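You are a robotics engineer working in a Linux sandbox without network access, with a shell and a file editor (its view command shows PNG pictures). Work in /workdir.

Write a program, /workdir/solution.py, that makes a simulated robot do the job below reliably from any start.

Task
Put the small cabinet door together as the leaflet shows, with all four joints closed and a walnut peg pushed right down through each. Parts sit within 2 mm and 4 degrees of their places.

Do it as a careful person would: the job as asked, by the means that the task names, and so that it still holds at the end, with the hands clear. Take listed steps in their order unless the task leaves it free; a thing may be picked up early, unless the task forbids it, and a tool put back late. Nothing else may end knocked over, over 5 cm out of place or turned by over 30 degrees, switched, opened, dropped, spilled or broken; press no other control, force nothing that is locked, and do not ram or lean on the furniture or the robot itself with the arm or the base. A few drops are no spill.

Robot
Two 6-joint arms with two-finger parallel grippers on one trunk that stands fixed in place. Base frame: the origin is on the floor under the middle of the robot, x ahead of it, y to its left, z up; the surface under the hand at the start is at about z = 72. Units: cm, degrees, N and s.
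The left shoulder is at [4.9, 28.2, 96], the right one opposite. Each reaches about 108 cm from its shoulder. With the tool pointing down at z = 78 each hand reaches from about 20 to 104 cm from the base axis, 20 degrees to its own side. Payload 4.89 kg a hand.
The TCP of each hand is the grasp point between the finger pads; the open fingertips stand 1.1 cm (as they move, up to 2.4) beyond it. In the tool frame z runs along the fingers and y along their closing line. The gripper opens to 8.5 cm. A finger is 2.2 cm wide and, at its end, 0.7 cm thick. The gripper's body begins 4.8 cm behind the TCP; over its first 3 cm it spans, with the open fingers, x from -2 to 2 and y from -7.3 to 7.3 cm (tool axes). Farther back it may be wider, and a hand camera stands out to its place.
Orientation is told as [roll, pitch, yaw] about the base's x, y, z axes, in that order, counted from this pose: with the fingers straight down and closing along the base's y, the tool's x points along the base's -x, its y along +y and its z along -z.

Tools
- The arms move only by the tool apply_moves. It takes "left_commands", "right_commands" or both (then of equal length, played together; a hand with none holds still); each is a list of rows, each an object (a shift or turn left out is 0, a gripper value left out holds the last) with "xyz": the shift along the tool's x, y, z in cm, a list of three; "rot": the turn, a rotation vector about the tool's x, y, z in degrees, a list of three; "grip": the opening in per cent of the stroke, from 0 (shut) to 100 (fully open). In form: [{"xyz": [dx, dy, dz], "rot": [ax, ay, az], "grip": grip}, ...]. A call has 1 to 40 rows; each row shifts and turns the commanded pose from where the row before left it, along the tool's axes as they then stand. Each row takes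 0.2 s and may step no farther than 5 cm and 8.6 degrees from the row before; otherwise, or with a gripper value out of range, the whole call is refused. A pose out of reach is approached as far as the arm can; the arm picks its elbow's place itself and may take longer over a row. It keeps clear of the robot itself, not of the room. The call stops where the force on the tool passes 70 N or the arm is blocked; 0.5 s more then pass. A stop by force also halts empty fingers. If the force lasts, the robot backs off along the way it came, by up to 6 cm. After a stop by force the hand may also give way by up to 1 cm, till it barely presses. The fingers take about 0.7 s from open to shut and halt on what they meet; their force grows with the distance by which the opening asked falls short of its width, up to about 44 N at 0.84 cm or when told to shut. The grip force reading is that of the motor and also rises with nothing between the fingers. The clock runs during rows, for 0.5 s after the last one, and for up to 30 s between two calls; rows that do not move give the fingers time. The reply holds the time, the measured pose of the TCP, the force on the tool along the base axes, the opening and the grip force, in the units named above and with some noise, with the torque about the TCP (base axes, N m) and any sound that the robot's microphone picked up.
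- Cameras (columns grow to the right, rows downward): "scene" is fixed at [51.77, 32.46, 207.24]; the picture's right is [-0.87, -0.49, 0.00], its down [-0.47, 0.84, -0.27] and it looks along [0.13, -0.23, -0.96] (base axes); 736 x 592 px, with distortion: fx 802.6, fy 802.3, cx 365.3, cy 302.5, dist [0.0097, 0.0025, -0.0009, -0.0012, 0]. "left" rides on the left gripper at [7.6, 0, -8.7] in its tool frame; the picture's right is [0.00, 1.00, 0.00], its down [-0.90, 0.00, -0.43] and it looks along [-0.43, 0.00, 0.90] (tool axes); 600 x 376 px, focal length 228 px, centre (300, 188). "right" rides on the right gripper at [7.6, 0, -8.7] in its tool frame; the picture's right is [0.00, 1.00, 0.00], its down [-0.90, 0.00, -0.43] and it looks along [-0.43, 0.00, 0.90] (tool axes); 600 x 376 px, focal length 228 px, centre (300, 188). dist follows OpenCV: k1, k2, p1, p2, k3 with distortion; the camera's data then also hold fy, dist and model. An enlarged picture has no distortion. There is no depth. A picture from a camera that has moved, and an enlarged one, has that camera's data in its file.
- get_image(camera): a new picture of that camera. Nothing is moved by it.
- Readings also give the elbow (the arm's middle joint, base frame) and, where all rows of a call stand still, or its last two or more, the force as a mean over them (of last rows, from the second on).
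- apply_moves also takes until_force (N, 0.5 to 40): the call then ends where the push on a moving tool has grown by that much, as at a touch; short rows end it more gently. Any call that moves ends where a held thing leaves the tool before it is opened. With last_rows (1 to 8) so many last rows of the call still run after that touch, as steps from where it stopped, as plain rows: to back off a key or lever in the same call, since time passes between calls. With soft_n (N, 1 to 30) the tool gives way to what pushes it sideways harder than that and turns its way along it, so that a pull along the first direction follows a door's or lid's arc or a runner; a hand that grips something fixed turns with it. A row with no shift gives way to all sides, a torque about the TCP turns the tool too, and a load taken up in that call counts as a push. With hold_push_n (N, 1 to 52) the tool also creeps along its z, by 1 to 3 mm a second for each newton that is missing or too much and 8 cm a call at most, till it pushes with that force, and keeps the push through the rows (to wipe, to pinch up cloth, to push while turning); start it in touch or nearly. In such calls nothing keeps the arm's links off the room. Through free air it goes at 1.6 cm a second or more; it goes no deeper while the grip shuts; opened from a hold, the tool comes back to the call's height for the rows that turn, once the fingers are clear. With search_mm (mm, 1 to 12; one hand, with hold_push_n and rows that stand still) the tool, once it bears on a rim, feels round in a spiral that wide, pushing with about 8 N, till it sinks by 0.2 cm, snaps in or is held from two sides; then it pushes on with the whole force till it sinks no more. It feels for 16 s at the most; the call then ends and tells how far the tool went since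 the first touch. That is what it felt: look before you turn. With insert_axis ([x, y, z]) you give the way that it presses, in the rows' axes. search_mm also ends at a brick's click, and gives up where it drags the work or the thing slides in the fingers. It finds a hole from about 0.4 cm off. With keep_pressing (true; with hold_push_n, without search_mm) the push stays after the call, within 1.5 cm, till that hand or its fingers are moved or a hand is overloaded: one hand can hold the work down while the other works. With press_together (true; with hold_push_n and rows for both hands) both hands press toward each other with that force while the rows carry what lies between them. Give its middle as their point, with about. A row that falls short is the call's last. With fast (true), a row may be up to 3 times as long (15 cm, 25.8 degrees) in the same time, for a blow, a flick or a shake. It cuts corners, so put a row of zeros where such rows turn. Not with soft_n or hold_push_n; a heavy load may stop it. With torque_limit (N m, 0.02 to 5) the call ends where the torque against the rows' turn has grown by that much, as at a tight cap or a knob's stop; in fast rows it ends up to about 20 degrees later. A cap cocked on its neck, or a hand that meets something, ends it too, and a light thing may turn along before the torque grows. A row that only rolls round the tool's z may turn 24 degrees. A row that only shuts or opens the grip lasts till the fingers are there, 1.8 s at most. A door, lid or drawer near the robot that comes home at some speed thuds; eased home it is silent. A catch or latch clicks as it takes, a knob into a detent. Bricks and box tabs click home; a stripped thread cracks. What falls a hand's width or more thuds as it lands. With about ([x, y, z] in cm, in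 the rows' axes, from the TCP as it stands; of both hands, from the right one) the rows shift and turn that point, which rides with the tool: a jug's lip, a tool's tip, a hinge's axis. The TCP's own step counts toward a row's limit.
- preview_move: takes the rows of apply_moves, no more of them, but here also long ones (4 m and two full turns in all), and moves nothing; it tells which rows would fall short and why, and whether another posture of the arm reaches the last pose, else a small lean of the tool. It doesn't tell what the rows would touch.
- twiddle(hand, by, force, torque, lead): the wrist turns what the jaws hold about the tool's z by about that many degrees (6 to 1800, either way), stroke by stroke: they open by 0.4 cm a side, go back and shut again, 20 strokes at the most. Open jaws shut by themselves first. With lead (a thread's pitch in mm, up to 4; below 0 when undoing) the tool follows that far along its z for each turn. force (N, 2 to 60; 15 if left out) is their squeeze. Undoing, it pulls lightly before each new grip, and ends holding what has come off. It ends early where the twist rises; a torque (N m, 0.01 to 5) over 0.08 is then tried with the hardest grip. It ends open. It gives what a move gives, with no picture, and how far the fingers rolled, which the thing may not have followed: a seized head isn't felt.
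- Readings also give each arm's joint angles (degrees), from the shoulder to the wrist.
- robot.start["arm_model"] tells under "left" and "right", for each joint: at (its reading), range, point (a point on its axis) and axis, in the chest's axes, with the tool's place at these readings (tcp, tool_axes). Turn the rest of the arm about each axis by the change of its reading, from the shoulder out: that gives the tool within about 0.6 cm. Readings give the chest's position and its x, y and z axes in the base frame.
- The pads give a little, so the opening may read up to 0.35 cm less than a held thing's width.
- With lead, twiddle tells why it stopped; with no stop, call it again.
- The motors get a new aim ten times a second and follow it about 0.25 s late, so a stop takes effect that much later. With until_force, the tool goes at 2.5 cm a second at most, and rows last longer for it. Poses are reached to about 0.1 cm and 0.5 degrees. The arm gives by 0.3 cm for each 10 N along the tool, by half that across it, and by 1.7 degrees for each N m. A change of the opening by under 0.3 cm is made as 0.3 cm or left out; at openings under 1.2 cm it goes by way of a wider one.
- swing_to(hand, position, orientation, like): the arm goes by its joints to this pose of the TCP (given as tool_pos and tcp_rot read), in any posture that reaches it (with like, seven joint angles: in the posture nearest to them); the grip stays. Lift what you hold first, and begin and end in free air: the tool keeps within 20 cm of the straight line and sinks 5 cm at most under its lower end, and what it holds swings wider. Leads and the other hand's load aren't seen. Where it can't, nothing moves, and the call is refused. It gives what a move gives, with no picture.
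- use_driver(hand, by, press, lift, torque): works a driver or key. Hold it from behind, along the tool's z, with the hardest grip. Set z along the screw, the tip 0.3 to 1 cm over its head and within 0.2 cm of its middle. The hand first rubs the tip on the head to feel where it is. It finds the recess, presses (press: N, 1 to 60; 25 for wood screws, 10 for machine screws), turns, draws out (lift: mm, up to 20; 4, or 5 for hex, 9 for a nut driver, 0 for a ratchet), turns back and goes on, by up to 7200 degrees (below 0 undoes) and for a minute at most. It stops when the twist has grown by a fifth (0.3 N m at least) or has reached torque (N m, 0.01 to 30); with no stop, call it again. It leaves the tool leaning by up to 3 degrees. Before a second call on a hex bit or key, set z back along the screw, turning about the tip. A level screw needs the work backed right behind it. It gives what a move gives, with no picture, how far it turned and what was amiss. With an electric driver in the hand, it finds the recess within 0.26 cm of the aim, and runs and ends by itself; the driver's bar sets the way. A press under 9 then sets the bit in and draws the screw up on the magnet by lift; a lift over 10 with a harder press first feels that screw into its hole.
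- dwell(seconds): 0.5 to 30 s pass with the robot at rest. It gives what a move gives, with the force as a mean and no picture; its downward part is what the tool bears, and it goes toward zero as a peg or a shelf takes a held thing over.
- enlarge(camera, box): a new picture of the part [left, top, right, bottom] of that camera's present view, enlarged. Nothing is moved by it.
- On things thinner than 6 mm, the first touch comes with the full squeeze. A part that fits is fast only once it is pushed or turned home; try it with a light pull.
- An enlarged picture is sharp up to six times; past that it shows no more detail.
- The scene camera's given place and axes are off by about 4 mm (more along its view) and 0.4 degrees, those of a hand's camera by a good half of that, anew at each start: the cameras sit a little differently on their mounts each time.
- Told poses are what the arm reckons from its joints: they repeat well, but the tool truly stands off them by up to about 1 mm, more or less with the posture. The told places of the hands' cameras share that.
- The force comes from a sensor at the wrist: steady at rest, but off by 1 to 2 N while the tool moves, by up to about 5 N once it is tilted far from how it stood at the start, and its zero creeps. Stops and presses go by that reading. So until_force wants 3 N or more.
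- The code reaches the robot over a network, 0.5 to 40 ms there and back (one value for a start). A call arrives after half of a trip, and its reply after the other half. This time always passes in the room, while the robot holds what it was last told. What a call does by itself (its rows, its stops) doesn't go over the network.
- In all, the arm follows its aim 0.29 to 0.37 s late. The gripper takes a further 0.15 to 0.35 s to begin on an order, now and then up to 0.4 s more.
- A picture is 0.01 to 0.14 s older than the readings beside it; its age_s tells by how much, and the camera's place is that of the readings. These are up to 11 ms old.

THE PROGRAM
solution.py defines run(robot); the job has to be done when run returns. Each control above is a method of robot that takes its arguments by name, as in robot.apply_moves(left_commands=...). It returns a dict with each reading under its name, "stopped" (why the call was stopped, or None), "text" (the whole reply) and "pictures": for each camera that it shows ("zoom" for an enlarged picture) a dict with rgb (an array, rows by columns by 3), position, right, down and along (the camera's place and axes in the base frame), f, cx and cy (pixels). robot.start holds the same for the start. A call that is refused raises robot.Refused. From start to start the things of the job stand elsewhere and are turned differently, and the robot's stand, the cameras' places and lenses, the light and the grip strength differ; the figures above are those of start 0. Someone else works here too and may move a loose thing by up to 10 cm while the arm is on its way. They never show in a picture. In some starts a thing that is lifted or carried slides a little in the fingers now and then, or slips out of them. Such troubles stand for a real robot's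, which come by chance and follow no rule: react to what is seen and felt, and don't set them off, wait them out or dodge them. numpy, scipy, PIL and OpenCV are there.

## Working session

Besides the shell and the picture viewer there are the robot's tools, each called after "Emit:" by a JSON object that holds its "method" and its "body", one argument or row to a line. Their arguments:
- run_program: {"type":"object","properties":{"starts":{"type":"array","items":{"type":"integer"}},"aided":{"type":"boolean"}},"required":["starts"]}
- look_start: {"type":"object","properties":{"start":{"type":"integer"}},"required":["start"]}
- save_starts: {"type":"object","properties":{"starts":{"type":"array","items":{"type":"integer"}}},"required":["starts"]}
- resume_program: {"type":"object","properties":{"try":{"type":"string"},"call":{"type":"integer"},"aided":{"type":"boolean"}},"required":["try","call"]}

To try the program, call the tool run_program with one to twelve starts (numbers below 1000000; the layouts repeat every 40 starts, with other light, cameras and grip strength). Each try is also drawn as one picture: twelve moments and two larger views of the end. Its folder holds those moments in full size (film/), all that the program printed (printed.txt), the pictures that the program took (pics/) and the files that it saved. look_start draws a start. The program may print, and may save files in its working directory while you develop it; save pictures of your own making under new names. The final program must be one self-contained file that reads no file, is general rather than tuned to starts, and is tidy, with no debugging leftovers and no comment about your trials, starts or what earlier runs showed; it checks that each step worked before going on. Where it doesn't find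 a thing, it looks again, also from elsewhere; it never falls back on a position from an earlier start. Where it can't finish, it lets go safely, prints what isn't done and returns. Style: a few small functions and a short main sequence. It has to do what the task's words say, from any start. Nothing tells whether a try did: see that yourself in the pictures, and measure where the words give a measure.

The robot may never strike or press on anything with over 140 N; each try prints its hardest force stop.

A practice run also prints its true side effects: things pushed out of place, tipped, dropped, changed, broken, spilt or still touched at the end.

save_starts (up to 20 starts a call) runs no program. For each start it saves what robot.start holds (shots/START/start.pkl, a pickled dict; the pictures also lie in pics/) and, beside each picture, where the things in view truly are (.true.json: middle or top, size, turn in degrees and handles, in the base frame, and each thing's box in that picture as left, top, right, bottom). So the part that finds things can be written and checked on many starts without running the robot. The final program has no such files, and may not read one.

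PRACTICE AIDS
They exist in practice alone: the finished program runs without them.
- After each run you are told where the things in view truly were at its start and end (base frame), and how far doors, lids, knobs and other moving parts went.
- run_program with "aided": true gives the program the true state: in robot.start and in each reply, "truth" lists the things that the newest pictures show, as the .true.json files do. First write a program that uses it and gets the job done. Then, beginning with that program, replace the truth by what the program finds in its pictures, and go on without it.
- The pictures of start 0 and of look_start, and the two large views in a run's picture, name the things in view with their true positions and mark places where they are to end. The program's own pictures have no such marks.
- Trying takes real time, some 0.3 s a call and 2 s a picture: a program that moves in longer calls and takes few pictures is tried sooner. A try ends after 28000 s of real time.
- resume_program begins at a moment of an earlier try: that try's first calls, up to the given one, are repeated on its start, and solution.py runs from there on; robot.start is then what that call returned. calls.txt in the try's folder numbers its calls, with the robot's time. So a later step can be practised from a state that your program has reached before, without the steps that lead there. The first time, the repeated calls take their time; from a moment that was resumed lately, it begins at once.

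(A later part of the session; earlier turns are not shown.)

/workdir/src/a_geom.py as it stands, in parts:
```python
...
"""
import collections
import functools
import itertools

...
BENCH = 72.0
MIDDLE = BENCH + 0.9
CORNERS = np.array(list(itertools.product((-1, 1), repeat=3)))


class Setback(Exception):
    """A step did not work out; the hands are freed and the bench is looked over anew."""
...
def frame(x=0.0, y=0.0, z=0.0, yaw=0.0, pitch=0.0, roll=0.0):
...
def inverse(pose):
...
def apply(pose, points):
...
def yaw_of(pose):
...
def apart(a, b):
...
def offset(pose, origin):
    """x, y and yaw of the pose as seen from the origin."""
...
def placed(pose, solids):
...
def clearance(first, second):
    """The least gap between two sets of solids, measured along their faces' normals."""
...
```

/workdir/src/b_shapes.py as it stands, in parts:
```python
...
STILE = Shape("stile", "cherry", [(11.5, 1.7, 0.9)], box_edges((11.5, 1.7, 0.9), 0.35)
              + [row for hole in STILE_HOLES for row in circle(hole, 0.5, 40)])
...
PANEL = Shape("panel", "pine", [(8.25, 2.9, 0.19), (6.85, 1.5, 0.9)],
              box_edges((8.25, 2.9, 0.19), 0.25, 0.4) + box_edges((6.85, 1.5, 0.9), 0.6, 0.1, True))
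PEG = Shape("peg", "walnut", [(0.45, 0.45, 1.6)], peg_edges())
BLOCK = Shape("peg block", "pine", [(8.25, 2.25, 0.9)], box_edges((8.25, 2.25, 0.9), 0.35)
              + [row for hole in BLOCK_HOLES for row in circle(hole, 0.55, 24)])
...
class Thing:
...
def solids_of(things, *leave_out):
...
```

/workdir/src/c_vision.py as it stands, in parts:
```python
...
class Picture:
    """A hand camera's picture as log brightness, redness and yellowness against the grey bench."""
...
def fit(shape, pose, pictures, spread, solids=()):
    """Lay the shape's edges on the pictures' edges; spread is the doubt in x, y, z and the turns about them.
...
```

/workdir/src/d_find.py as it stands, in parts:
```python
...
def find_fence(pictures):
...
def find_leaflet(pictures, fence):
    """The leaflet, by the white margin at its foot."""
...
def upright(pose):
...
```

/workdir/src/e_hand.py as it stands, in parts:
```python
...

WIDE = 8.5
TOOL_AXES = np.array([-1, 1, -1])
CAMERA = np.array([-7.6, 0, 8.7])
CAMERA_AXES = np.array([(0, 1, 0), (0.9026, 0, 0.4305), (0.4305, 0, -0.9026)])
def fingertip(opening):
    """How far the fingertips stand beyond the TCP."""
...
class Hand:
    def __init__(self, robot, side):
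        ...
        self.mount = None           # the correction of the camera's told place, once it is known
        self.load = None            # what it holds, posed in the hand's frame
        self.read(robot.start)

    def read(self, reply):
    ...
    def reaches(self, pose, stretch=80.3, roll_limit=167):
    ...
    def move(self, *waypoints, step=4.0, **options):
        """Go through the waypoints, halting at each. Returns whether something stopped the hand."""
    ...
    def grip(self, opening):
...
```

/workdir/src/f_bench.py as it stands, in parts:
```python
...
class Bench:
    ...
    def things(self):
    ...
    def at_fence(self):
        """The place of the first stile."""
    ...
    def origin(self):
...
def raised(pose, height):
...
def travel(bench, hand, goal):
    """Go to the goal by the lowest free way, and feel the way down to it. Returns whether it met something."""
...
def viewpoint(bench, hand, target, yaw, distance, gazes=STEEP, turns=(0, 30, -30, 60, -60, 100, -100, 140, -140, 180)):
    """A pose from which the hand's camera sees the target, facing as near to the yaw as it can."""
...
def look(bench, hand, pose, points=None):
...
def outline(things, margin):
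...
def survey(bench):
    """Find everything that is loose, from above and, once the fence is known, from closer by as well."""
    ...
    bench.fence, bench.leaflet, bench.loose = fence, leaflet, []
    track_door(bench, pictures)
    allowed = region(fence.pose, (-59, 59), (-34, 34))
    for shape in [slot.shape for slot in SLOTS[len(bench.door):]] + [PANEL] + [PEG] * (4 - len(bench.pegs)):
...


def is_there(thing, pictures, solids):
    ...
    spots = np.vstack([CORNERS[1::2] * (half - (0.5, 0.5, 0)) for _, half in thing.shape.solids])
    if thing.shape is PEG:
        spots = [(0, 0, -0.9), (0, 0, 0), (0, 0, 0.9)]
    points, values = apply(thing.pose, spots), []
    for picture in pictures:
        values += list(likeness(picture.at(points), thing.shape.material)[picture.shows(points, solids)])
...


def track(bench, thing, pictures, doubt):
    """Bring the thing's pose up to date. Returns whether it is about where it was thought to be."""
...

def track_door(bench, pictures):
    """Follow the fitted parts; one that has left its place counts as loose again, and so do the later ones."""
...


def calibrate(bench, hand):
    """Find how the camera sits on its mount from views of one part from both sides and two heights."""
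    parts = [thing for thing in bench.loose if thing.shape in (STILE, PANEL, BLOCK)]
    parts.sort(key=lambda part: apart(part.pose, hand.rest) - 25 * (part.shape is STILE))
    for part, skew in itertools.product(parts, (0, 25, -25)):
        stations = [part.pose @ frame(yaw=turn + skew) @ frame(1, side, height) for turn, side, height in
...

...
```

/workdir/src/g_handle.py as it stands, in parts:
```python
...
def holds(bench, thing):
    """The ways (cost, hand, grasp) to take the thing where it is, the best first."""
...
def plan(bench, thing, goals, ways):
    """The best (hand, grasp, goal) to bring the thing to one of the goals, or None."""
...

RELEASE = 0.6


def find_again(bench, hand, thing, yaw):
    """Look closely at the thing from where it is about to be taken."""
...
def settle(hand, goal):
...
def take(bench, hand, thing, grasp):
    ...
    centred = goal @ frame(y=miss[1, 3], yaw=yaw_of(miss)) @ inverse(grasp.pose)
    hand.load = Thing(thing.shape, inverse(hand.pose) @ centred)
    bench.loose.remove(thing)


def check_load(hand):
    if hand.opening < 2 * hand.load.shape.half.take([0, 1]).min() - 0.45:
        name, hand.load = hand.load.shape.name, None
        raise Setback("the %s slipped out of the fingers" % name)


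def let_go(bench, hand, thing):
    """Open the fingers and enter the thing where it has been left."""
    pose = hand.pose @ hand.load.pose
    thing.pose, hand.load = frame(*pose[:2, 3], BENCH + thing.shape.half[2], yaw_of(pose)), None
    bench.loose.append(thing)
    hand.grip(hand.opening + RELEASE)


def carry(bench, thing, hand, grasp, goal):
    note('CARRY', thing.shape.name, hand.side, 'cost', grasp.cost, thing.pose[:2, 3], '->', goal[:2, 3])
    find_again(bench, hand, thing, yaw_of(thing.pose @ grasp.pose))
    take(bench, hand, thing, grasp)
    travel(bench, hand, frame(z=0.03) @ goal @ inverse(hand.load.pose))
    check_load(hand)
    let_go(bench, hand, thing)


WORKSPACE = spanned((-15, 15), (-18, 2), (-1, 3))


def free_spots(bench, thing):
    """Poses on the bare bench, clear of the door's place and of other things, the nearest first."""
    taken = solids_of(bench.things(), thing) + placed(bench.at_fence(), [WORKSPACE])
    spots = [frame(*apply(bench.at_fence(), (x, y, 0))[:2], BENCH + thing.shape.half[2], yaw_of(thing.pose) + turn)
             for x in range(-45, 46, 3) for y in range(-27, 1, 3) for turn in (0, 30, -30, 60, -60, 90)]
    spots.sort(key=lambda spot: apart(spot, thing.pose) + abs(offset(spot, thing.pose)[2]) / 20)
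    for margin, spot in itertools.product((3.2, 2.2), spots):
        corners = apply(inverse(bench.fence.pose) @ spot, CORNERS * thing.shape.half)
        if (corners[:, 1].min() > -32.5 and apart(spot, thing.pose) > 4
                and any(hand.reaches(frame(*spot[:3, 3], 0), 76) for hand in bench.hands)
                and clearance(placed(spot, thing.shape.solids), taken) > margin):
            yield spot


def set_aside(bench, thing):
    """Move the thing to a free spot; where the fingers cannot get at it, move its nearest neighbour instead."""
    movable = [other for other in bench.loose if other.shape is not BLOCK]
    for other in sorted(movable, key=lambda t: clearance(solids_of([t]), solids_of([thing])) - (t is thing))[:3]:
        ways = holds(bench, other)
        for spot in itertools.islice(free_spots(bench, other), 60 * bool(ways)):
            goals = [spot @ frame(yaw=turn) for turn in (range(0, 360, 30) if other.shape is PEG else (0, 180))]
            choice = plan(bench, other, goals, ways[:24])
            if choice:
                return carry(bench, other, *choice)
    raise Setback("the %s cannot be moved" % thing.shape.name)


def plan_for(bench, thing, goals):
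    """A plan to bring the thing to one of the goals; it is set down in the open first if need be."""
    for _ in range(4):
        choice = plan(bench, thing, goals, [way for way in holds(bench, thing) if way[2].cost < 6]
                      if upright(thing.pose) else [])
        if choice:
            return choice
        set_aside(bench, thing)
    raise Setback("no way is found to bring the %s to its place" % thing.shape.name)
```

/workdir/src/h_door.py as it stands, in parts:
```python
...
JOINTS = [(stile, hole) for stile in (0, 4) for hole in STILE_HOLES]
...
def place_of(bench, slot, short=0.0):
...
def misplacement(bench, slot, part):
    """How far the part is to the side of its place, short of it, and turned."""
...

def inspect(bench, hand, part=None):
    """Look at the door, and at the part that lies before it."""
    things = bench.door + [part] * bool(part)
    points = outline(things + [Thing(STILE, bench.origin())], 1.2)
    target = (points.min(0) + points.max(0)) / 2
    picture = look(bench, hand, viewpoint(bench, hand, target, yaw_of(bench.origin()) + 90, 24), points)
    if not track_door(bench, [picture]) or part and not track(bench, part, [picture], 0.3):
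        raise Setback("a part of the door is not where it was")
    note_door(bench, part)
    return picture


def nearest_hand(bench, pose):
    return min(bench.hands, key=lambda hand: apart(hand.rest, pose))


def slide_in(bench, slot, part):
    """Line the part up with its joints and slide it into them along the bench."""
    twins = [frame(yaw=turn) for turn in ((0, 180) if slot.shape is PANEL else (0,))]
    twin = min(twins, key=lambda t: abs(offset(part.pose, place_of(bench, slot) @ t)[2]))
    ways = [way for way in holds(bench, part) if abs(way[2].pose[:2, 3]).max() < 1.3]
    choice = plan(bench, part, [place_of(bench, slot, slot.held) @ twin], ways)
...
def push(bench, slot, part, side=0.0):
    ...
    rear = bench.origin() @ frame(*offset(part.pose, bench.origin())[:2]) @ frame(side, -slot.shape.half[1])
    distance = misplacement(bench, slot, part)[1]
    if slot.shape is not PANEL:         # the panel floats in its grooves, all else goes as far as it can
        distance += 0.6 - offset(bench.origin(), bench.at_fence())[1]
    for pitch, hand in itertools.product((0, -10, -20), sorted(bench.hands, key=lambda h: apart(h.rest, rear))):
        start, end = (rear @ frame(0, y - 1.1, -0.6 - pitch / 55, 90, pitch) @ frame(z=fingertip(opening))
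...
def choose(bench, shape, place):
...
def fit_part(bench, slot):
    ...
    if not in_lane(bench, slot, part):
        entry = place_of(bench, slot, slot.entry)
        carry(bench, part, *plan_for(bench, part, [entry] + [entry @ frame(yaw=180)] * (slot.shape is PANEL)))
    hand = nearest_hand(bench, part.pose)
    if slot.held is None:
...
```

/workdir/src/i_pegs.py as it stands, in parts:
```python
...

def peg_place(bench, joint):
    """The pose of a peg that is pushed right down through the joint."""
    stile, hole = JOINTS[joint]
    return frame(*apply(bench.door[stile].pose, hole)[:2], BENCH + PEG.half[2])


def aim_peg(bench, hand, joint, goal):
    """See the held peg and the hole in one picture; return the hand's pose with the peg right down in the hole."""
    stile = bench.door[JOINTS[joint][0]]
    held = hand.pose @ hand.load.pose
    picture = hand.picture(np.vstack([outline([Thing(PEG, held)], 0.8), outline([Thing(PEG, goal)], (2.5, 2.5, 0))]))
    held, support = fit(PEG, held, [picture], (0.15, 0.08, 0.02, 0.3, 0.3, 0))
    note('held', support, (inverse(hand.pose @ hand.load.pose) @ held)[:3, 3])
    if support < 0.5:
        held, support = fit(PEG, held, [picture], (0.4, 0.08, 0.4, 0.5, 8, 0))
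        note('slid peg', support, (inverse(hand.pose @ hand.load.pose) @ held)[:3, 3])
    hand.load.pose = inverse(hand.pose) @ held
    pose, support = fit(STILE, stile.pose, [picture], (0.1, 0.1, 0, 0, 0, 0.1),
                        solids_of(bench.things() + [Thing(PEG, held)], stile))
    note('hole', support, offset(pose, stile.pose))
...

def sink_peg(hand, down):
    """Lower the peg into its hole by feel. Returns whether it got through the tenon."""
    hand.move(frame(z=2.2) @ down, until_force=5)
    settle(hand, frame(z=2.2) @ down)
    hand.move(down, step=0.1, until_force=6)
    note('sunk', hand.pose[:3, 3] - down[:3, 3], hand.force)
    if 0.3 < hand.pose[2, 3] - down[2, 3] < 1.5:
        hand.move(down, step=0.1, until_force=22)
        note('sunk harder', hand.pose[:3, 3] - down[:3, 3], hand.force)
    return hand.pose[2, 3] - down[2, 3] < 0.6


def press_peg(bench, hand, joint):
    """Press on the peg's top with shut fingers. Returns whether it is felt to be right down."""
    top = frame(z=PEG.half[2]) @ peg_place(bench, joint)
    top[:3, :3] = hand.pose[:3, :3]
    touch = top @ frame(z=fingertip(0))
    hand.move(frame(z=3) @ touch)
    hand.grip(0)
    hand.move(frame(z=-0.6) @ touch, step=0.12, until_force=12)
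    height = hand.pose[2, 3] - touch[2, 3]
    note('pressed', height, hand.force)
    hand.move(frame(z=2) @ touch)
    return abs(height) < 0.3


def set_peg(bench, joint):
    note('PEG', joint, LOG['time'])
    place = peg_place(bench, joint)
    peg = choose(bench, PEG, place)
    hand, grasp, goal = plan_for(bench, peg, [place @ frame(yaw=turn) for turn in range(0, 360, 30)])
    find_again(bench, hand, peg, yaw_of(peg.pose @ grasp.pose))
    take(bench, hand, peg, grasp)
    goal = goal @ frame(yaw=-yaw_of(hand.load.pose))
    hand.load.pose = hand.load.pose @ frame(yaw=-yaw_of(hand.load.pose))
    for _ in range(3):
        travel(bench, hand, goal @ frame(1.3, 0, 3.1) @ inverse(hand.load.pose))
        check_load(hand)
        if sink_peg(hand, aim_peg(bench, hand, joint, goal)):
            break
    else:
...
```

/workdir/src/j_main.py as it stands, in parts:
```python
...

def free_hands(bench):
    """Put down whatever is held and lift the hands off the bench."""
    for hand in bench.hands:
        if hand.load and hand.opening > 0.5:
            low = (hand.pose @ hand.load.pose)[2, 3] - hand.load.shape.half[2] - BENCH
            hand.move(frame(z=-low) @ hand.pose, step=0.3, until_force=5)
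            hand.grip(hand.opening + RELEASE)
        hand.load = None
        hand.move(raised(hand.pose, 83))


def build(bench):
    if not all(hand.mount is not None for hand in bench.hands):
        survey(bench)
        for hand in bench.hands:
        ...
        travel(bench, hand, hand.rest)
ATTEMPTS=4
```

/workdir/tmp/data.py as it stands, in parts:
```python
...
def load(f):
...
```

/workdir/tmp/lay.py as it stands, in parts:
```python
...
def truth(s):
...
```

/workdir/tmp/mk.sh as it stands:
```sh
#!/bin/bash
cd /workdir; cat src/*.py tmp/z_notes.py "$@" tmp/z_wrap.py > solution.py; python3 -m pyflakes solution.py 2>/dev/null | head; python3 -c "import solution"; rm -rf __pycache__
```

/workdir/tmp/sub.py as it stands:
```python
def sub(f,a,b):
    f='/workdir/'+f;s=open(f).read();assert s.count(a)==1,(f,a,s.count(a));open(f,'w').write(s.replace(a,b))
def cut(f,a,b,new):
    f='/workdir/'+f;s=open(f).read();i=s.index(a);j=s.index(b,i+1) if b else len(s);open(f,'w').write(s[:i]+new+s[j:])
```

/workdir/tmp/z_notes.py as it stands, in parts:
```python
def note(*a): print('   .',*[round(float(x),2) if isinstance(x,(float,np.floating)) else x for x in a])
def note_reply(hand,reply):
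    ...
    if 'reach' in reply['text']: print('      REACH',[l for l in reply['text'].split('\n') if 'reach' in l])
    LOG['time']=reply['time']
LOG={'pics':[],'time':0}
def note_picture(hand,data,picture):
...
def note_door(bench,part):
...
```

```bash
cd /workdir; cat tmp/lay.py | head -30; python3 - <<'E'
import sys,json,glob
sys.path.insert(0,'tmp')
for s in range(30):
    seen={}
    for f in glob.glob(f'shots/{s}/pics/*.true.json')+glob.glob(f'shots/{s}/*.true.json'):
        d=json.load(open(f))
        d=d if isinstance(d,list) else d.get('things',d)
        for o in d:
            c=o.get('centre') or o.get('middle')
            seen[(o['name'],tuple(c))]=o
    print(s,[(round(k[1][0]),round(k[1][1]),k[1][2]) for k in seen if 'walnut' in k[0]],[k[1][:2] for k in seen if 'block' in k[0]])
E
grep -E "DOOR|pushed panel" runs/014_start13/log.txt runs/014_start5/log.txt | cut -c1-200 | tail -32
```

```text
from lib import *
import json
def truth(s):
    T={}
    for c in ['scene','left','right']:
        for o in json.load(open(f'shots/{s}/pics/000_{c}.true.json'))['things']:
            T[(o['name'],tuple(o['centre']))]=o
    return list(T.values())
if __name__=='__main__':
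  ims=[]
  for s in range(30):
    d=pickle.load(open(f'shots/{s}/start.pkl','rb'));c=d['pictures']['scene']
    k=3
    X,Y=np.meshgrid(np.arange(125,30,-1/k),np.arange(65,-62,-1/k),indexing='ij')
    P=np.dstack([X,Y,X*0+72.9])-np.array(c['position']);z=P@np.array(c['along'])
    u=(c['f']*(P@np.array(c['right']))/z+c['cx']-.5).astype('f4');v=(c['f']*(P@np.array(c['down']))/z+c['cy']-.5).astype('f4')
    im=cv2.remap(c['rgb'],u,v,1);im=(255*(im/255.)**.7).astype('u1')
    for o in truth(s):
        if 'leaflet' in o['name']:continue
        h=np.array(o['size'][:2])/2;p=apply(frame(*o['centre'],o['yaw']),[(a*h[0],b*h[1],0) for a,b in((1,1),(1,-1),(-1,-1),(-1,1))])
        cv2.polylines(im,[np.int32(np.c_[(65-p[:,1])*k,(125-p[:,0])*k]*16)],True,(255,0,255) if 'walnut' in o['name'] else (0,255,255),1,cv2.LINE_AA,4)
    cv2.putText(im,str(s),(5,20),0,.7,(255,0,0),2)
    ims.append(im)
  grid(ims[:15],5,'tmp/m0.png');grid(ims[15:],5,'tmp/m1.png')
0 [(70, -8, 73.6), (68, -2, 73.6), (59, -8, 73.6), (62, -4, 73.6)] [(62.2, -17.0)]
1 [(83, -4, 73.6), (91, -21, 73.6), (86, -23, 73.6), (88, -31, 73.6)] [(81.0, -23.0)]
2 [(89, -22, 73.6), (64, -26, 73.6), (70, -31, 73.6), (81, -38, 73.6)] [(76.0, -28.0)]
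3 [(73, -19, 73.6), (88, -18, 73.6), (86, -24, 73.6), (89, -31, 73.6)] [(81.0, -28.0)]
4 [(83, -22, 73.6), (94, -30, 73.6), (69, -32, 73.6), (82, -26, 73.6)] [(76.0, -28.0)]
5 [(77, -15, 73.6), (74, -26, 74.4), (80, -34, 73.6), (74, -40, 73.6)] [(73.9, -27.9)]
6 [(87, -14, 73.6), (78, -25, 73.6), (96, -15, 73.6), (95, -30, 73.6)] [(86.0, -28.0)]
7 [(91, -9, 73.6), (87, -17, 73.6), (94, -15, 73.6), (89, -31, 73.6)] [(81.0, -23.0)]
8 [(83, -5, 73.6), (88, 2, 73.6), (83, -9, 73.6), (87, -19, 73.6)] [(76.0, -8.0)]
9 [(96, -28, 73.6), (80, -24, 73.6), (93, -29, 73.6), (72, -44, 73.6)] []
10 [(97, -27, 73.6), (78, -32, 74.4), (94, -27, 73.6), (96, -36, 73.6)] [(78.9, -33.7)]
11 [(92, -17, 73.6), (92, -34, 73.6), (92, -30, 73.6), (93, -46, 73.6)] []
12 [(78, 13, 73.6), (84, -6, 73.6), (75, -6, 73.6), (70, -14, 73.6)] [(62.2, -9.9)]
13 [(88, -15, 73.6), (89, -24, 73.6), (81, -35, 73.6), (70, -40, 73.6)] [(76.0, -28.0)]
14 [(82, -7, 73.6), (70, -24, 73.6), (86, -29, 73.6), (65, -32, 73.6)] [(81.0, -23.0)]
15 [(81, -6, 73.6), (71, -16, 73.6), (86, -21, 73.6), (89, -31, 73.6)] [(81.0, -23.0)]
16 [(74, 0, 73.6), (70, -7, 73.6), (57, -8, 73.6), (77, -30, 73.6)] [(76.0, -18.0)]
17 [(81, 4, 73.6), (85, 4, 73.6), (77, -1, 73.6), (75, -24, 73.6)] [(69.3, -9.9)]
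18 [(77, 10, 73.6), (59, -4, 73.6), (77, -13, 73.6), (76, -22, 73.6)] [(62.2, -9.9)]
19 [(77, -12, 73.6), (59, -16, 73.6), (68, -29, 73.6), (59, -19, 73.6)] [(76.0, -23.0)]
20 [(87, -10, 73.6), (88, -20, 73.6), (70, -12, 73.6), (89, -36, 73.6)] [(76.0, -23.0)]
21 [(86, -19, 73.6), (79, -13, 73.6), (79, -29, 74.4), (61, -26, 73.6)] [(78.8, -27.3)]
22 [(70, -2, 73.6), (78, -22, 73.6), (70, -24, 73.6), (75, -26, 73.6)] [(69.3, -17.0)]
23 [(86, -11, 73.6), (91, -25, 73.6), (84, -26, 74.4), (97, -35, 73.6)] [(84.0, -23.7)]
24 [(76, 2, 73.6), (85, -12, 73.6), (70, -29, 73.6), (73, -34, 73.6)] [(81.0, -23.0)]
25 [(89, -20, 73.6), (81, -16, 73.6), (67, -22, 73.6), (89, -36, 73.6)] [(81.0, -28.0)]
26 [(96, -10, 73.6), (91, -20, 73.6), (106, -17, 73.6), (92, -16, 73.6)] [(86.0, -18.0)]
27 [(74, -18, 73.6), (85, -12, 73.6), (89, -25, 73.6), (87, -29, 73.6)] [(81.0, -23.0)]
28 [(87, -22, 73.6), (91, -26, 73.6), (99, -37, 73.6), (90, -43, 73.6)] [(81.0, -33.0)]
29 [(72, -21, 73.6), (78, -24, 73.6), (80, -39, 73.6), (70, -33, 73.6)] [(83.9, -32.1)]
runs/014_start13/log.txt:   DOOR [ 0.  0. -0.] [0.13 2.98 0.03]
runs/014_start13/log.txt:   DOOR [ 0.13 -0.05 -0.07]
runs/014_start13/log.txt:   DOOR [ 0.01 -0.02  0.05] [-0.02  3.75 -0.26]
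runs/014_start13/log.txt:   DOOR [-0.01 -0.04  0.09] [-0.02 -0.    0.1 ]
runs/014_start13/log.txt:   DOOR [ 0.12 -0.04  0.  ] [-0.03 -0.02  0.15] [-0.06  3.57  0.42]
runs/014_start13/log.txt:   DOOR [ 0.17 -0.05  0.05] [-0.05 -0.01 -0.1 ] [-0.    0.02  0.04]
runs/014_start13/log.txt:   DOOR [ 0.18 -0.06  0.05] [-0.05 -0.   -0.22] [0.01 0.01 0.03] [ 0.03  9.   -0.04]
runs/014_start13/log.txt:   . pushed panel right 0 [ 0.1  -0.01 -0.19] [-0.7  0.3  0.4]
runs/014_start13/log.txt:   DOOR [ 0.18 -0.04  0.  ] [-0.04  0.   -0.2 ] [-0.01 -0.    0.15] [ 0.01 -0.08 -0.16]
runs/014_start13/log.txt:   DOOR [ 0.17 -0.06  0.03] [-0.04  0.   -0.24] [-0.01 -0.02  0.16] [ 0.01 -0.14  0.16] [ 0.01  3.81 -0.24]
runs/014_start13/log.txt:   DOOR [ 0.18 -0.04  0.02] [-0.01  0.03 -0.12] [ 0.   -0.03 -0.26] [ 0.01 -0.1   0.3 ] [ 0.03 -0.04 -0.21]
runs/014_start13/log.txt:   DOOR [ 0.18 -0.1   0.  ] [ 0.02  0.04 -0.21] [ 0.02 -0.03 -0.27] [ 0.02 -0.14  0.09] [ 0.03 -0.05 -0.07]
runs/014_start5/log.txt:   DOOR [-0.  0.  0.] [0.04 2.95 0.47]
runs/014_start5/log.txt:   DOOR [0.01 0.1  0.48]
runs/014_start5/log.txt:   DOOR [-0.02  0.09  0.48] [0.02 3.74 0.33]
runs/014_start5/log.txt:   DOOR [0.   0.07 0.57] [ 0.01 -0.02 -0.05]
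runs/014_start5/log.txt:   DOOR [ 0.03 -0.06  0.29] [-0.02 -0.04  0.06] [-0.16  3.66  0.5 ]
runs/014_start5/log.txt:   DOOR [-0.08 -0.05  0.19] [ 0.05 -0.    0.35] [0.01 0.   0.01]
runs/014_start5/log.txt:   DOOR [-0.1   0.07  0.47] [ 0.08 -0.04  0.38] [ 0.01 -0.04 -0.01] [-0.07  9.05 -0.09]
runs/014_start5/log.txt:   . pushed panel left 0 [ 0.05 -0.06 -0.12] [-3.3 -0.2  0.4]
runs/014_start5/log.txt:   DOOR [-0.09  0.07  0.46] [0.09 0.01 0.31] [-0.01 -0.01  0.41] [-0.06 -0.11 -0.07]
runs/014_start5/log.txt:   DOOR [-0.08  0.08  0.52] [ 0.08 -0.06  0.28] [-0.02 -0.01  0.45] [-0.07 -0.13 -0.22] [0.07 3.72 0.24]
runs/014_start5/log.txt:   DOOR [-0.09  0.07  0.44] [ 0.05 -0.1   0.29] [-0.01 -0.06  0.22] [-0.06 -0.08  0.07] [ 0.03 -0.05  0.06]
runs/014_start5/log.txt:   DOOR [-0.07  0.08  0.5 ] [0.05 0.04 0.03] [-0.02 -0.02  0.07] [-0.07 -0.07  0.03] [ 0.02 -0.04 -0.02]
runs/014_start5/log.txt:   DOOR [-0.07  0.06  0.52] [ 0.04 -0.09  0.16] [-0.02 -0.06  0.  ] [-0.08 -0.08  0.03] [ 0.02 -0.04  0.03]
```

```bash
cd /workdir; cp -r src tmp/src_v1; cat > tmp/e.py <<'E'
from sub import *
sub('src/a_geom.py','import collections\n','import collections\nimport contextlib\n')
sub('src/a_geom.py','MIDDLE = BENCH + 0.9\n','MIDDLE = BENCH + 0.9\nATTEMPTS = 15\n')
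sub('src/j_main.py','ATTEMPTS=4\n','')
sub('src/e_hand.py','WIDE = 8.5\n','WIDE = 8.5\nRELEASE = 0.6           # how much wider the fingers open to let go\n')
sub('src/g_handle.py','RELEASE = 0.6\n\n\n','')
sub('src/e_hand.py',"""        self.load = None            # what it holds, posed in the hand's frame
""","""        self.load = None            # what it holds, posed in the hand's frame
        self.pickup = None          # where the load was taken from
""")
sub('src/g_handle.py',"""    hand.load = Thing(thing.shape, inverse(hand.pose) @ centred)
""","""    if thing.shape is PEG:
        centred = centred @ frame(yaw=yaw_of(grasp.pose))
    hand.load, hand.pickup = Thing(thing.shape, inverse(hand.pose) @ centred), centred
""")
cut('src/g_handle.py','def check_load','WORKSPACE =','''def check_load(hand):
    if hand.opening < 2 * hand.load.shape.half[:2].min() - 0.45:
        name, hand.load = hand.load.shape.name, None
        raise Setback("the %s slipped out of the fingers" % name)


def see_load(hand, picture):
    """Find how the held thing lies in the fingers: as it was taken, or slid between the pads."""
    shape, axes = hand.load.shape, abs(hand.load.pose[:3, :3].T)
    fits = [fit(shape, hand.pose @ hand.load.pose, [picture], np.r_[axes @ shift, axes @ turn])
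            for shift, turn in (((0.15, 0.08, 0.02), (0.3, 0.3, 0.1)),
                                ((0.5, 0.08, 0.4), (0.3, 15 / shape.half.max(), 0.1)))]
    for p, s in fits: note('held', shape.name, s, (inverse(hand.pose) @ p)[:3, 3] - hand.load.pose[:3, 3], Rotation.from_matrix((inverse(hand.pose @ hand.load.pose) @ p)[:3, :3]).as_rotvec(degrees=True), picture.n)
    pose, support = fits[fits[1][1] > fits[0][1] + 0.12]
    if support < 0.3:
        raise Setback("the %s does not lie well in the fingers" % shape.name)
    hand.load.pose = inverse(hand.pose) @ pose


def let_go(bench, hand, thing):
    """Open the fingers and enter the thing where it has been left."""
    pose = hand.pose @ hand.load.pose
    thing.pose, hand.load = frame(*pose[:2, 3], BENCH + thing.shape.half[2], yaw_of(pose)), None
    bench.loose.append(thing)
    hand.grip(hand.opening + RELEASE)


def fetch(bench, thing, hand, grasp, goal):
    """Take the thing. Returns the goal, turned as the hand has come to hold a round thing."""
    note('FETCH', thing.shape.name, hand.side, 'cost', grasp.cost, thing.pose[:2, 3], '->', goal[:2, 3])
    find_again(bench, hand, thing, yaw_of(thing.pose @ grasp.pose))
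    take(bench, hand, thing, grasp)
    return goal @ frame(yaw=yaw_of(grasp.pose) * (thing.shape is PEG))


def carry(bench, thing, hand, grasp, goal):
    goal = fetch(bench, thing, hand, grasp, goal)
    travel(bench, hand, frame(z=1.5) @ goal @ inverse(hand.load.pose))
    check_load(hand)
    see_load(hand, hand.picture(outline([Thing(thing.shape, hand.pose @ hand.load.pose)], 1.2)))
    down = goal @ inverse(hand.load.pose)
    hand.move(frame(z=1.2) @ down, frame(z=0.03) @ down, step=0.3, until_force=5)
    check_load(hand)
    let_go(bench, hand, thing)


''')
cut('src/g_handle.py','def free_spots',None,'''def free_spots(bench, thing):
    """Poses on the bare bench, clear of the door's place and of other things, the nearest first."""
    taken = solids_of(bench.things(), thing) + placed(bench.at_fence(), [WORKSPACE])
    turns = (0,) if thing.shape is PEG else (0, 30, -30, 60, -60, 90)
    spots = [frame(*apply(bench.at_fence(), (x, y, 0))[:2], BENCH + thing.shape.half[2], yaw_of(thing.pose) + turn)
             for x in range(-45, 46, 3) for y in range(-27, 1, 3) for turn in turns]
    spots.sort(key=lambda spot: apart(spot, thing.pose) + abs(offset(spot, thing.pose)[2]) / 20)
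    for margin, spot in itertools.product((3.2, 2.2), spots):
        corners = apply(inverse(bench.fence.pose) @ spot, CORNERS * thing.shape.half)
        if (corners[:, 1].min() > -32.5 and apart(spot, thing.pose) > 4
                and any(hand.reaches(frame(*spot[:3, 3], 0), 76) for hand in bench.hands)
                and clearance(placed(spot, thing.shape.solids), taken) > margin):
            yield spot


def alike(shape, pose):
    """The poses in which a thing of that shape looks the same."""
    return [pose @ frame(yaw=turn) for turn in range(0, 360, {PEG: 30, PANEL: 180}.get(shape, 360))]


def direct_plan(bench, thing, goal):
    ways = [way for way in holds(bench, thing) if way[2].cost < 6] if upright(thing.pose) else []
    return plan(bench, thing, alike(thing.shape, goal), ways)


def set_aside(bench, thing, onward=None):
    """Move the thing to a free spot, best one from which it can go onward; if it is hemmed in, move a neighbour."""
    movable = [other for other in bench.loose if other.shape is not BLOCK]
    for other in sorted(movable, key=lambda t: clearance(solids_of([t]), solids_of([thing])) - (t is thing))[:3]:
        ways, choices = holds(bench, other), []
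        for spot in itertools.islice(free_spots(bench, other), 150 * bool(ways)):
            choice = plan(bench, other, alike(PEG if other.shape is PEG else PANEL, spot), ways[:24])
            choices += [choice] if choice else []
            if choice and (onward is None or other is not thing
                           or direct_plan(bench, Thing(thing.shape, choice[2]), onward)):
                return carry(bench, other, *choice)
        if choices:
            return carry(bench, other, *choices[-1])
    raise Setback("the %s cannot be moved" % thing.shape.name)


def plan_for(bench, thing, goal):
    """A plan to bring the thing to the goal; it is set down in the open first if need be."""
    for _ in range(4):
        choice = direct_plan(bench, thing, goal)
        if choice:
            return choice
        set_aside(bench, thing, goal)
    raise Setback("no way is found to bring the %s to its place" % thing.shape.name)


''')
sub('src/h_door.py',"""        entry = place_of(bench, slot, slot.entry)
        carry(bench, part, *plan_for(bench, part, [entry] + [entry @ frame(yaw=180)] * (slot.shape is PANEL)))
""","""        carry(bench, part, *plan_for(bench, part, place_of(bench, slot, slot.entry)))
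""")
sub('src/h_door.py',"""    twins = [frame(yaw=turn) for turn in ((0, 180) if slot.shape is PANEL else (0,))]
    twin = min(twins, key=lambda t: abs(offset(part.pose, place_of(bench, slot) @ t)[2]))
""","""    twin = min(alike(slot.shape, np.eye(4)), key=lambda t: abs(offset(part.pose, place_of(bench, slot) @ t)[2]))
""")
sub('src/h_door.py',"""    distance = misplacement(bench, slot, part)[1]
    if slot.shape is not PANEL:         # the panel floats in its grooves, all else goes as far as it can
        distance += 0.6 - offset(bench.origin(), bench.at_fence())[1]
""","""    distance = misplacement(bench, slot, part)[1] - 0.08
    if slot.shape is not PANEL:         # the panel floats in its grooves, all else goes as far as it can
        distance += 0.7 - offset(bench.origin(), bench.at_fence())[1]
""")
cut('src/f_bench.py','def track_door','def calibrate','')
sub('src/f_bench.py',"""    track_door(bench, pictures)
""","")
cut('src/h_door.py','def inspect','def nearest_hand','''def inspect(bench, hand, part=None):
    """Look at the door, and at the part that lies before it. A part that has left the door counts as loose again."""
    unseen = bench.door + [part] * bool(part)
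    points = outline(unseen + [Thing(STILE, bench.origin())], 1.2)
    target = (points.min(0) + points.max(0)) / 2
    for turn in (90, 45, 135):
        picture = look(bench, hand, viewpoint(bench, hand, target, yaw_of(bench.origin()) + turn, 24), points)
        unseen = [thing for thing in unseen if not track(bench, thing, [picture], 0.3 if thing is part else 0.2)]
        if not unseen:
            note_door(bench, part)
            return picture
    if unseen[0] is not part and not bench.pegs:
        del bench.door[bench.door.index(unseen[0]):]
    raise Setback("a %s of the door is not where it was" % unseen[0].shape.name)


''')
cut('src/i_pegs.py','def peg_place','def sink_peg','''def peg_place(bench, joint):
    """The pose of a peg that is pushed right down through the joint."""
    stile, hole = JOINTS[joint]
    return frame(*apply(bench.door[stile].pose, hole)[:2], HOLE_FLOOR + PEG.half[2])


def aim_peg(bench, hand, joint, goal):
    """See the held peg and the hole in one picture; return the hand's pose with the peg right down in the hole."""
    stile = bench.door[JOINTS[joint][0]]
    picture = hand.picture(np.vstack([outline([Thing(PEG, hand.pose @ hand.load.pose)], 0.8),
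                                      outline([Thing(PEG, goal)], (2.5, 2.5, 0))]))
    see_load(hand, picture)
    held = Thing(PEG, hand.pose @ hand.load.pose)
    pose, support = fit(STILE, stile.pose, [picture], (0.1, 0.1, 0, 0, 0, 0.1), solids_of(bench.things() + [held], stile))
    note('hole', support, offset(pose, stile.pose))
    return frame(*apply(pose, JOINTS[joint][1])[:2], goal[2, 3], yaw_of(held.pose)) @ inverse(hand.load.pose)


''')
sub('src/i_pegs.py','def peg_place','HOLE_FLOOR = BENCH + 0.3\n\n\ndef peg_place')
cut('src/i_pegs.py','def sink_peg',None,'''def sink_peg(hand, down):
    """Lower the peg into its hole by feel. Returns whether it got into the tenon."""
    hand.move(frame(z=1.9) @ down, until_force=5)
    settle(hand, frame(z=1.9) @ down)
    hand.move(frame(z=-0.2) @ down, step=0.1, until_force=6)
    note('sunk', hand.pose[:3, 3] - down[:3, 3], hand.force)
    if 0.2 < hand.pose[2, 3] - down[2, 3] < 1.2:
        hand.move(frame(z=-0.2) @ down, step=0.1, until_force=22)
        note('sunk harder', hand.pose[:3, 3] - down[:3, 3], hand.force)
    return hand.pose[2, 3] - down[2, 3] < 0.8


def press_peg(bench, hand, joint):
    """Press on the peg's top with shut fingers. Returns whether it is felt to be right down."""
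    touch = frame(z=PEG.half[2]) @ peg_place(bench, joint)
    touch[:3, :3] = hand.pose[:3, :3]
    touch = touch @ frame(z=fingertip(0))
    hand.move(frame(z=2.5) @ touch)
    hand.grip(0)
    for force in (12, 40):
        felt = hand.move(frame(z=-0.3 - force / 30) @ touch, step=0.12, until_force=force)
        height = hand.pose[2, 3] - touch[2, 3]
        note('pressed', felt, height, hand.force)
        if height < 0.1:
            break
    hand.move(frame(z=2) @ touch)
    return felt and abs(height) < 0.2


def set_peg(bench, joint):
    note('PEG', joint, LOG['time'])
    peg = choose(bench, PEG, peg_place(bench, joint))
    hand, grasp, goal = plan_for(bench, peg, peg_place(bench, joint))
    goal = fetch(bench, peg, hand, grasp, goal)
    for _ in range(3):
        travel(bench, hand, goal @ frame(1.3, 0, 2.8) @ inverse(hand.load.pose))
        check_load(hand)
        if sink_peg(hand, aim_peg(bench, hand, joint, goal)):
            break
    else:
        raise Setback("a peg does not enter its hole")
    check_load(hand)
    let_go(bench, hand, peg)
    bench.loose.remove(peg)
    peg.pose, bench.pegs[joint] = peg_place(bench, joint), peg
    if not press_peg(bench, hand, joint):
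        raise Setback("a peg is not right down")


''')
cut('src/j_main.py','def free_hands','def build','''def free_hands(bench):
    """Put back whatever is held and lift the hands off the bench."""
    for hand in bench.hands:
        if hand.load and hand.opening > 0.5:
            with contextlib.suppress(Setback):
                travel(bench, hand, frame(z=1) @ hand.pickup @ inverse(hand.load.pose))
            height = (hand.pose @ hand.load.pose)[2, 3] - hand.pickup[2, 3]
            hand.move(frame(z=-height) @ hand.pose, step=0.3, until_force=5)
            hand.grip(hand.opening + RELEASE)
        hand.load = None
        hand.move(raised(hand.pose, 83))


''')
sub('src/j_main.py',"""                calibrate(bench, hand)
    survey(bench)
""","""                calibrate(bench, hand)
    if bench.door:
        inspect(bench, nearest_hand(bench, bench.origin()))
    survey(bench)
""")
sub('tmp/z_notes.py',"""    LOG['time']=reply['time']
""","""    extra=[l for l in reply['text'].split('\\n') if any(w in l for w in ('sound','heard','thud','click','slip','left the'))]
    if extra: print('      TEXT',extra)
    LOG['time']=reply['time']
""")
E
python3 tmp/e.py; tmp/mk.sh; cat tmp/t4.py | head -40; cat tmp/data.py
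```

```text
from lib import *
import time
def tr(D,name):
    T={}
    for d in D:
        for o in d['truth']:
            if name in o['name']:T[tuple(o['centre'])]=o
    return list(T.values())
def err(t,D):
    nm={'peg block':'block','peg':'walnut'}.get(t.shape.name,t.shape.name)
    o=min(tr(D,nm),key=lambda o:np.hypot(*(o['centre'][:2]-t.pose[:2,3])))
    return np.r_[t.pose[:3,3]-o['centre'],wrap(yaw_of(t.pose)-o['yaw'],360 if t.shape is STILE else 180)*(t.shape is not PEG)]
if __name__=='__main__':
  for f in sorted(glob.glob('runs/00[89]*/data.pkl'))[int(sys.argv[1]):int(sys.argv[2])]:
    D=[d for d in load(f) if d['tag']=='survey'];t0=time.time()
    for d in D:d['H']=hpose(d);d['mount']=None
    P=[pic_of(d) for d in D]
    print('=====',f)
    fence=find_fence(P);leaf=find_leaflet(P,fence);known=[fence,leaf]
    print(fence.pose[:2,3],yaw_of(fence.pose),offset(leaf.pose,fence.pose),[(offset(frame(*o['centre'],o['yaw'])@frame(0,-9.65),leaf.pose)) for o in tr(D,'leaflet')])
    allowed=region(fence.pose,(-60,60),(-35,35))
    for sh in (STILE,STILE,RAIL,RAIL,PANEL,PANEL):
        t=find_part(sh,P,known,allowed)
        if t: known.append(t);e=err(t,D);print('BAD',e) if abs(e[:3]).max()>.5 or abs(e[3])>3 else 0
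        else: print('MISSING')
    for k in range(5):
        t=find_peg(P,known,allowed)
        if t: known.append(t);e=err(t,D);print('BAD',e) if abs(e[:3]).max()>.5 or abs(e[3])>3 else 0
        elif k<4: print('MISSING')
    print('time',time.time()-t0)
import pickle,glob,cv2,numpy as np
def load(f):
    D=pickle.load(open(f,'rb'))
    for d in D: d['pic']['rgb']=cv2.imdecode(d['pic']['rgb'],1)
    return D
def grid(ims,cols,out='/workdir/tmp/a.png',rgb=True):
    H=max(i.shape[0] for i in ims);W=max(i.shape[1] for i in ims);b=[]
    for i in ims:
        if i.ndim==2:i=np.dstack([i]*3)
        c=np.zeros((H,W,3),np.uint8);c[:i.shape[0],:i.shape[1]]=i[:,:,::-1] if rgb else i;b.append(c)
    while len(b)%cols:b.append(np.zeros_like(b[0]))
    cv2.imwrite(out,np.vstack([np.hstack(b[i:i+cols]) for i in range(0,len(b),cols)]))
```

```bash
cd /workdir; cat > tmp/fences.py <<'E'
from lay import *
out={}
for s in range(30):
    d=pickle.load(open(f'shots/{s}/start.pkl','rb'))
    P=[Picture(d['pictures'][c],np.eye(4),[]) for c in('scene','left','right')]
    f=find_fence(P);T=truth(s)
    L=[o for o in T if 'leaflet' in o['name']]
    if not L: print(s,'no leaflet');continue
    leaf=frame(*L[0]['centre'][:2],72,L[0]['yaw'])@frame(0,-9.65)
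    print(s,f and (f.pose[:2,3],round(yaw_of(f.pose)),offset(leaf,f.pose)),len(T))
    out[s]=(f and f.pose,leaf,T)
pickle.dump(out,open('tmp/layouts.pkl','wb'))
E
python3 tmp/fences.py | grep -v '^   \.'
```

```text
0 (array([86.61, -2.38]), -135, array([ 4.77, 12.02,  0.26])) 11
1 no leaflet
2 no leaflet
3 no leaflet
4 no leaflet
5 no leaflet
6 no leaflet
7 no leaflet
8 no leaflet
9 no leaflet
10 no leaflet
11 no leaflet
12 no leaflet
13 no leaflet
14 no leaflet
15 no leaflet
16 no leaflet
17 no leaflet
18 no leaflet
19 (array([82.01,  4.51]), -90, array([-3.81,  6.62,  6.93])) 11
20 no leaflet
21 no leaflet
22 no leaflet
23 no leaflet
24 no leaflet
25 no leaflet
26 no leaflet
27 no leaflet
28 no leaflet
29 no leaflet
```

```bash
cd /workdir; cat > tmp/fences.py <<'E'
from lay import *
out={}
for s in range(30):
    d=pickle.load(open(f'shots/{s}/start.pkl','rb'))
    P=[Picture(d['pictures'][c],np.eye(4),[]) for c in('scene','left','right')]
    f=find_fence(P);T=truth(s)
    leaf=f and find_leaflet(P,f)
    print(s,f and (f.pose[:2,3],round(yaw_of(f.pose)),leaf and offset(leaf.pose,f.pose)),len(T),[d[k][0] for k in('left_tool_pos','right_tool_pos')])
    out[s]=(f and f.pose,leaf and leaf.pose,T)
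pickle.dump(out,open('tmp/layouts.pkl','wb'))
E
python3 tmp/fences.py | grep -v '^   \.'
```

```text
0 (array([86.61, -2.38]), -135, array([ 6.  , 13.52, -0.3 ])) 11 [50.15, 68.16]
1 (array([86.77,  4.95]), -90, array([-0.55, 13.96, -4.98])) 10 [69.67, 66.72]
2 (array([82.11, -0.18]), -90, array([13.39, 13.77,  5.88])) 10 [62.52, 63.76]
3 (array([86.64,  1.96]), -90, array([11.52, 10.1 , 12.53])) 10 [59.03, 51.09]
4 (array([82.02,  0.06]), -90, array([-2.33, 11.34, -8.82])) 10 [62.31, 68.18]
5 (array([81.5 ,  0.24]), -90, array([-8.03, 15.24,  0.16])) 10 [55.24, 51.33]
6 (array([91.52, -0.46]), -90, array([ 4.35, 10.99,  6.06])) 10 [59.18, 68.14]
7 (array([87.42,  5.67]), -90, array([-9.97, 14.4 , -6.5 ])) 10 [53.03, 56.07]
8 (array([81.62, 19.76]), -90, array([11.62, 10.26,  1.88])) 10 [54.96, 61.28]
9 (array([91.48, -5.48]), -90, array([-1.38,  9.56, -4.43])) 9 [59.76, 38.64]
10 (array([87.05, -4.94]), -90, array([-3.38, 15.17,  2.11])) 10 [55.44, 62.05]
11 (array([86.79, -4.19]), -90, array([ 7.26, 11.86, -1.58])) 9 [60.0, 48.7]
12 (array([86.19,  5.67]), -135, array([ 5.68, 14.49, -3.32])) 10 [66.73, 54.09]
13 (array([82.02,  0.23]), -90, array([15.15, 13.98,  6.85])) 10 [60.9, 66.42]
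14 (array([87.99,  3.54]), -90, array([-4.91, 12.21,  2.76])) 10 [61.44, 54.13]
15 (array([85.54,  5.78]), -90, array([ 6.02,  8.47, -6.78])) 10 [51.83, 54.11]
16 (array([81.61, 10.24]), -90, array([-0.54, 13.19,  0.04])) 10 [62.81, 60.7]
17 (array([93.35,  5.74]), -136, array([-12.21,   8.55,  -1.97])) 10 [69.32, 66.28]
18 (array([85.99,  5.74]), -134, array([-0.33, 12.9 ,  6.51])) 10 [54.88, 61.97]
19 (array([82.01,  4.51]), -90, array([-3.44,  5.98,  6.49])) 11 [65.95, 52.24]
20 (array([81.62,  5.05]), -90, array([-5.32, 16.22, -1.48])) 10 [62.0, 69.53]
21 (array([87.01, -0.02]), -90, array([ 1.3 , 12.51,  4.25])) 10 [68.49, 64.3]
22 (array([93.71, -0.91]), -135, array([-12.23,  11.84,   1.71])) 10 [58.93, 52.65]
23 (array([92.01,  4.94]), -90, array([ -6.34,   8.24, -10.72])) 10 [55.15, 64.27]
24 (array([86.29,  4.95]), -90, array([-0.88, 13.26, -1.94])) 10 [70.08, 56.92]
25 (array([86.02, -0.64]), -90, array([10.25, 11.17, -0.06])) 10 [61.69, 67.55]
26 (array([91.66, 10.1 ]), -90, array([-4.71,  8.95, -4.31])) 10 [65.63, 57.41]
27 (array([87.12,  4.93]), -89, array([-0.52, 14.99,  0.42])) 10 [64.02, 59.35]
28 (array([87.65, -5.46]), -90, array([6.87, 8.25, 3.26])) 10 [65.17, 66.98]
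29 (array([86.27,  0.76]), -90, array([ 7.77,  6.96, -4.8 ])) 10 [60.08, 59.68]
```

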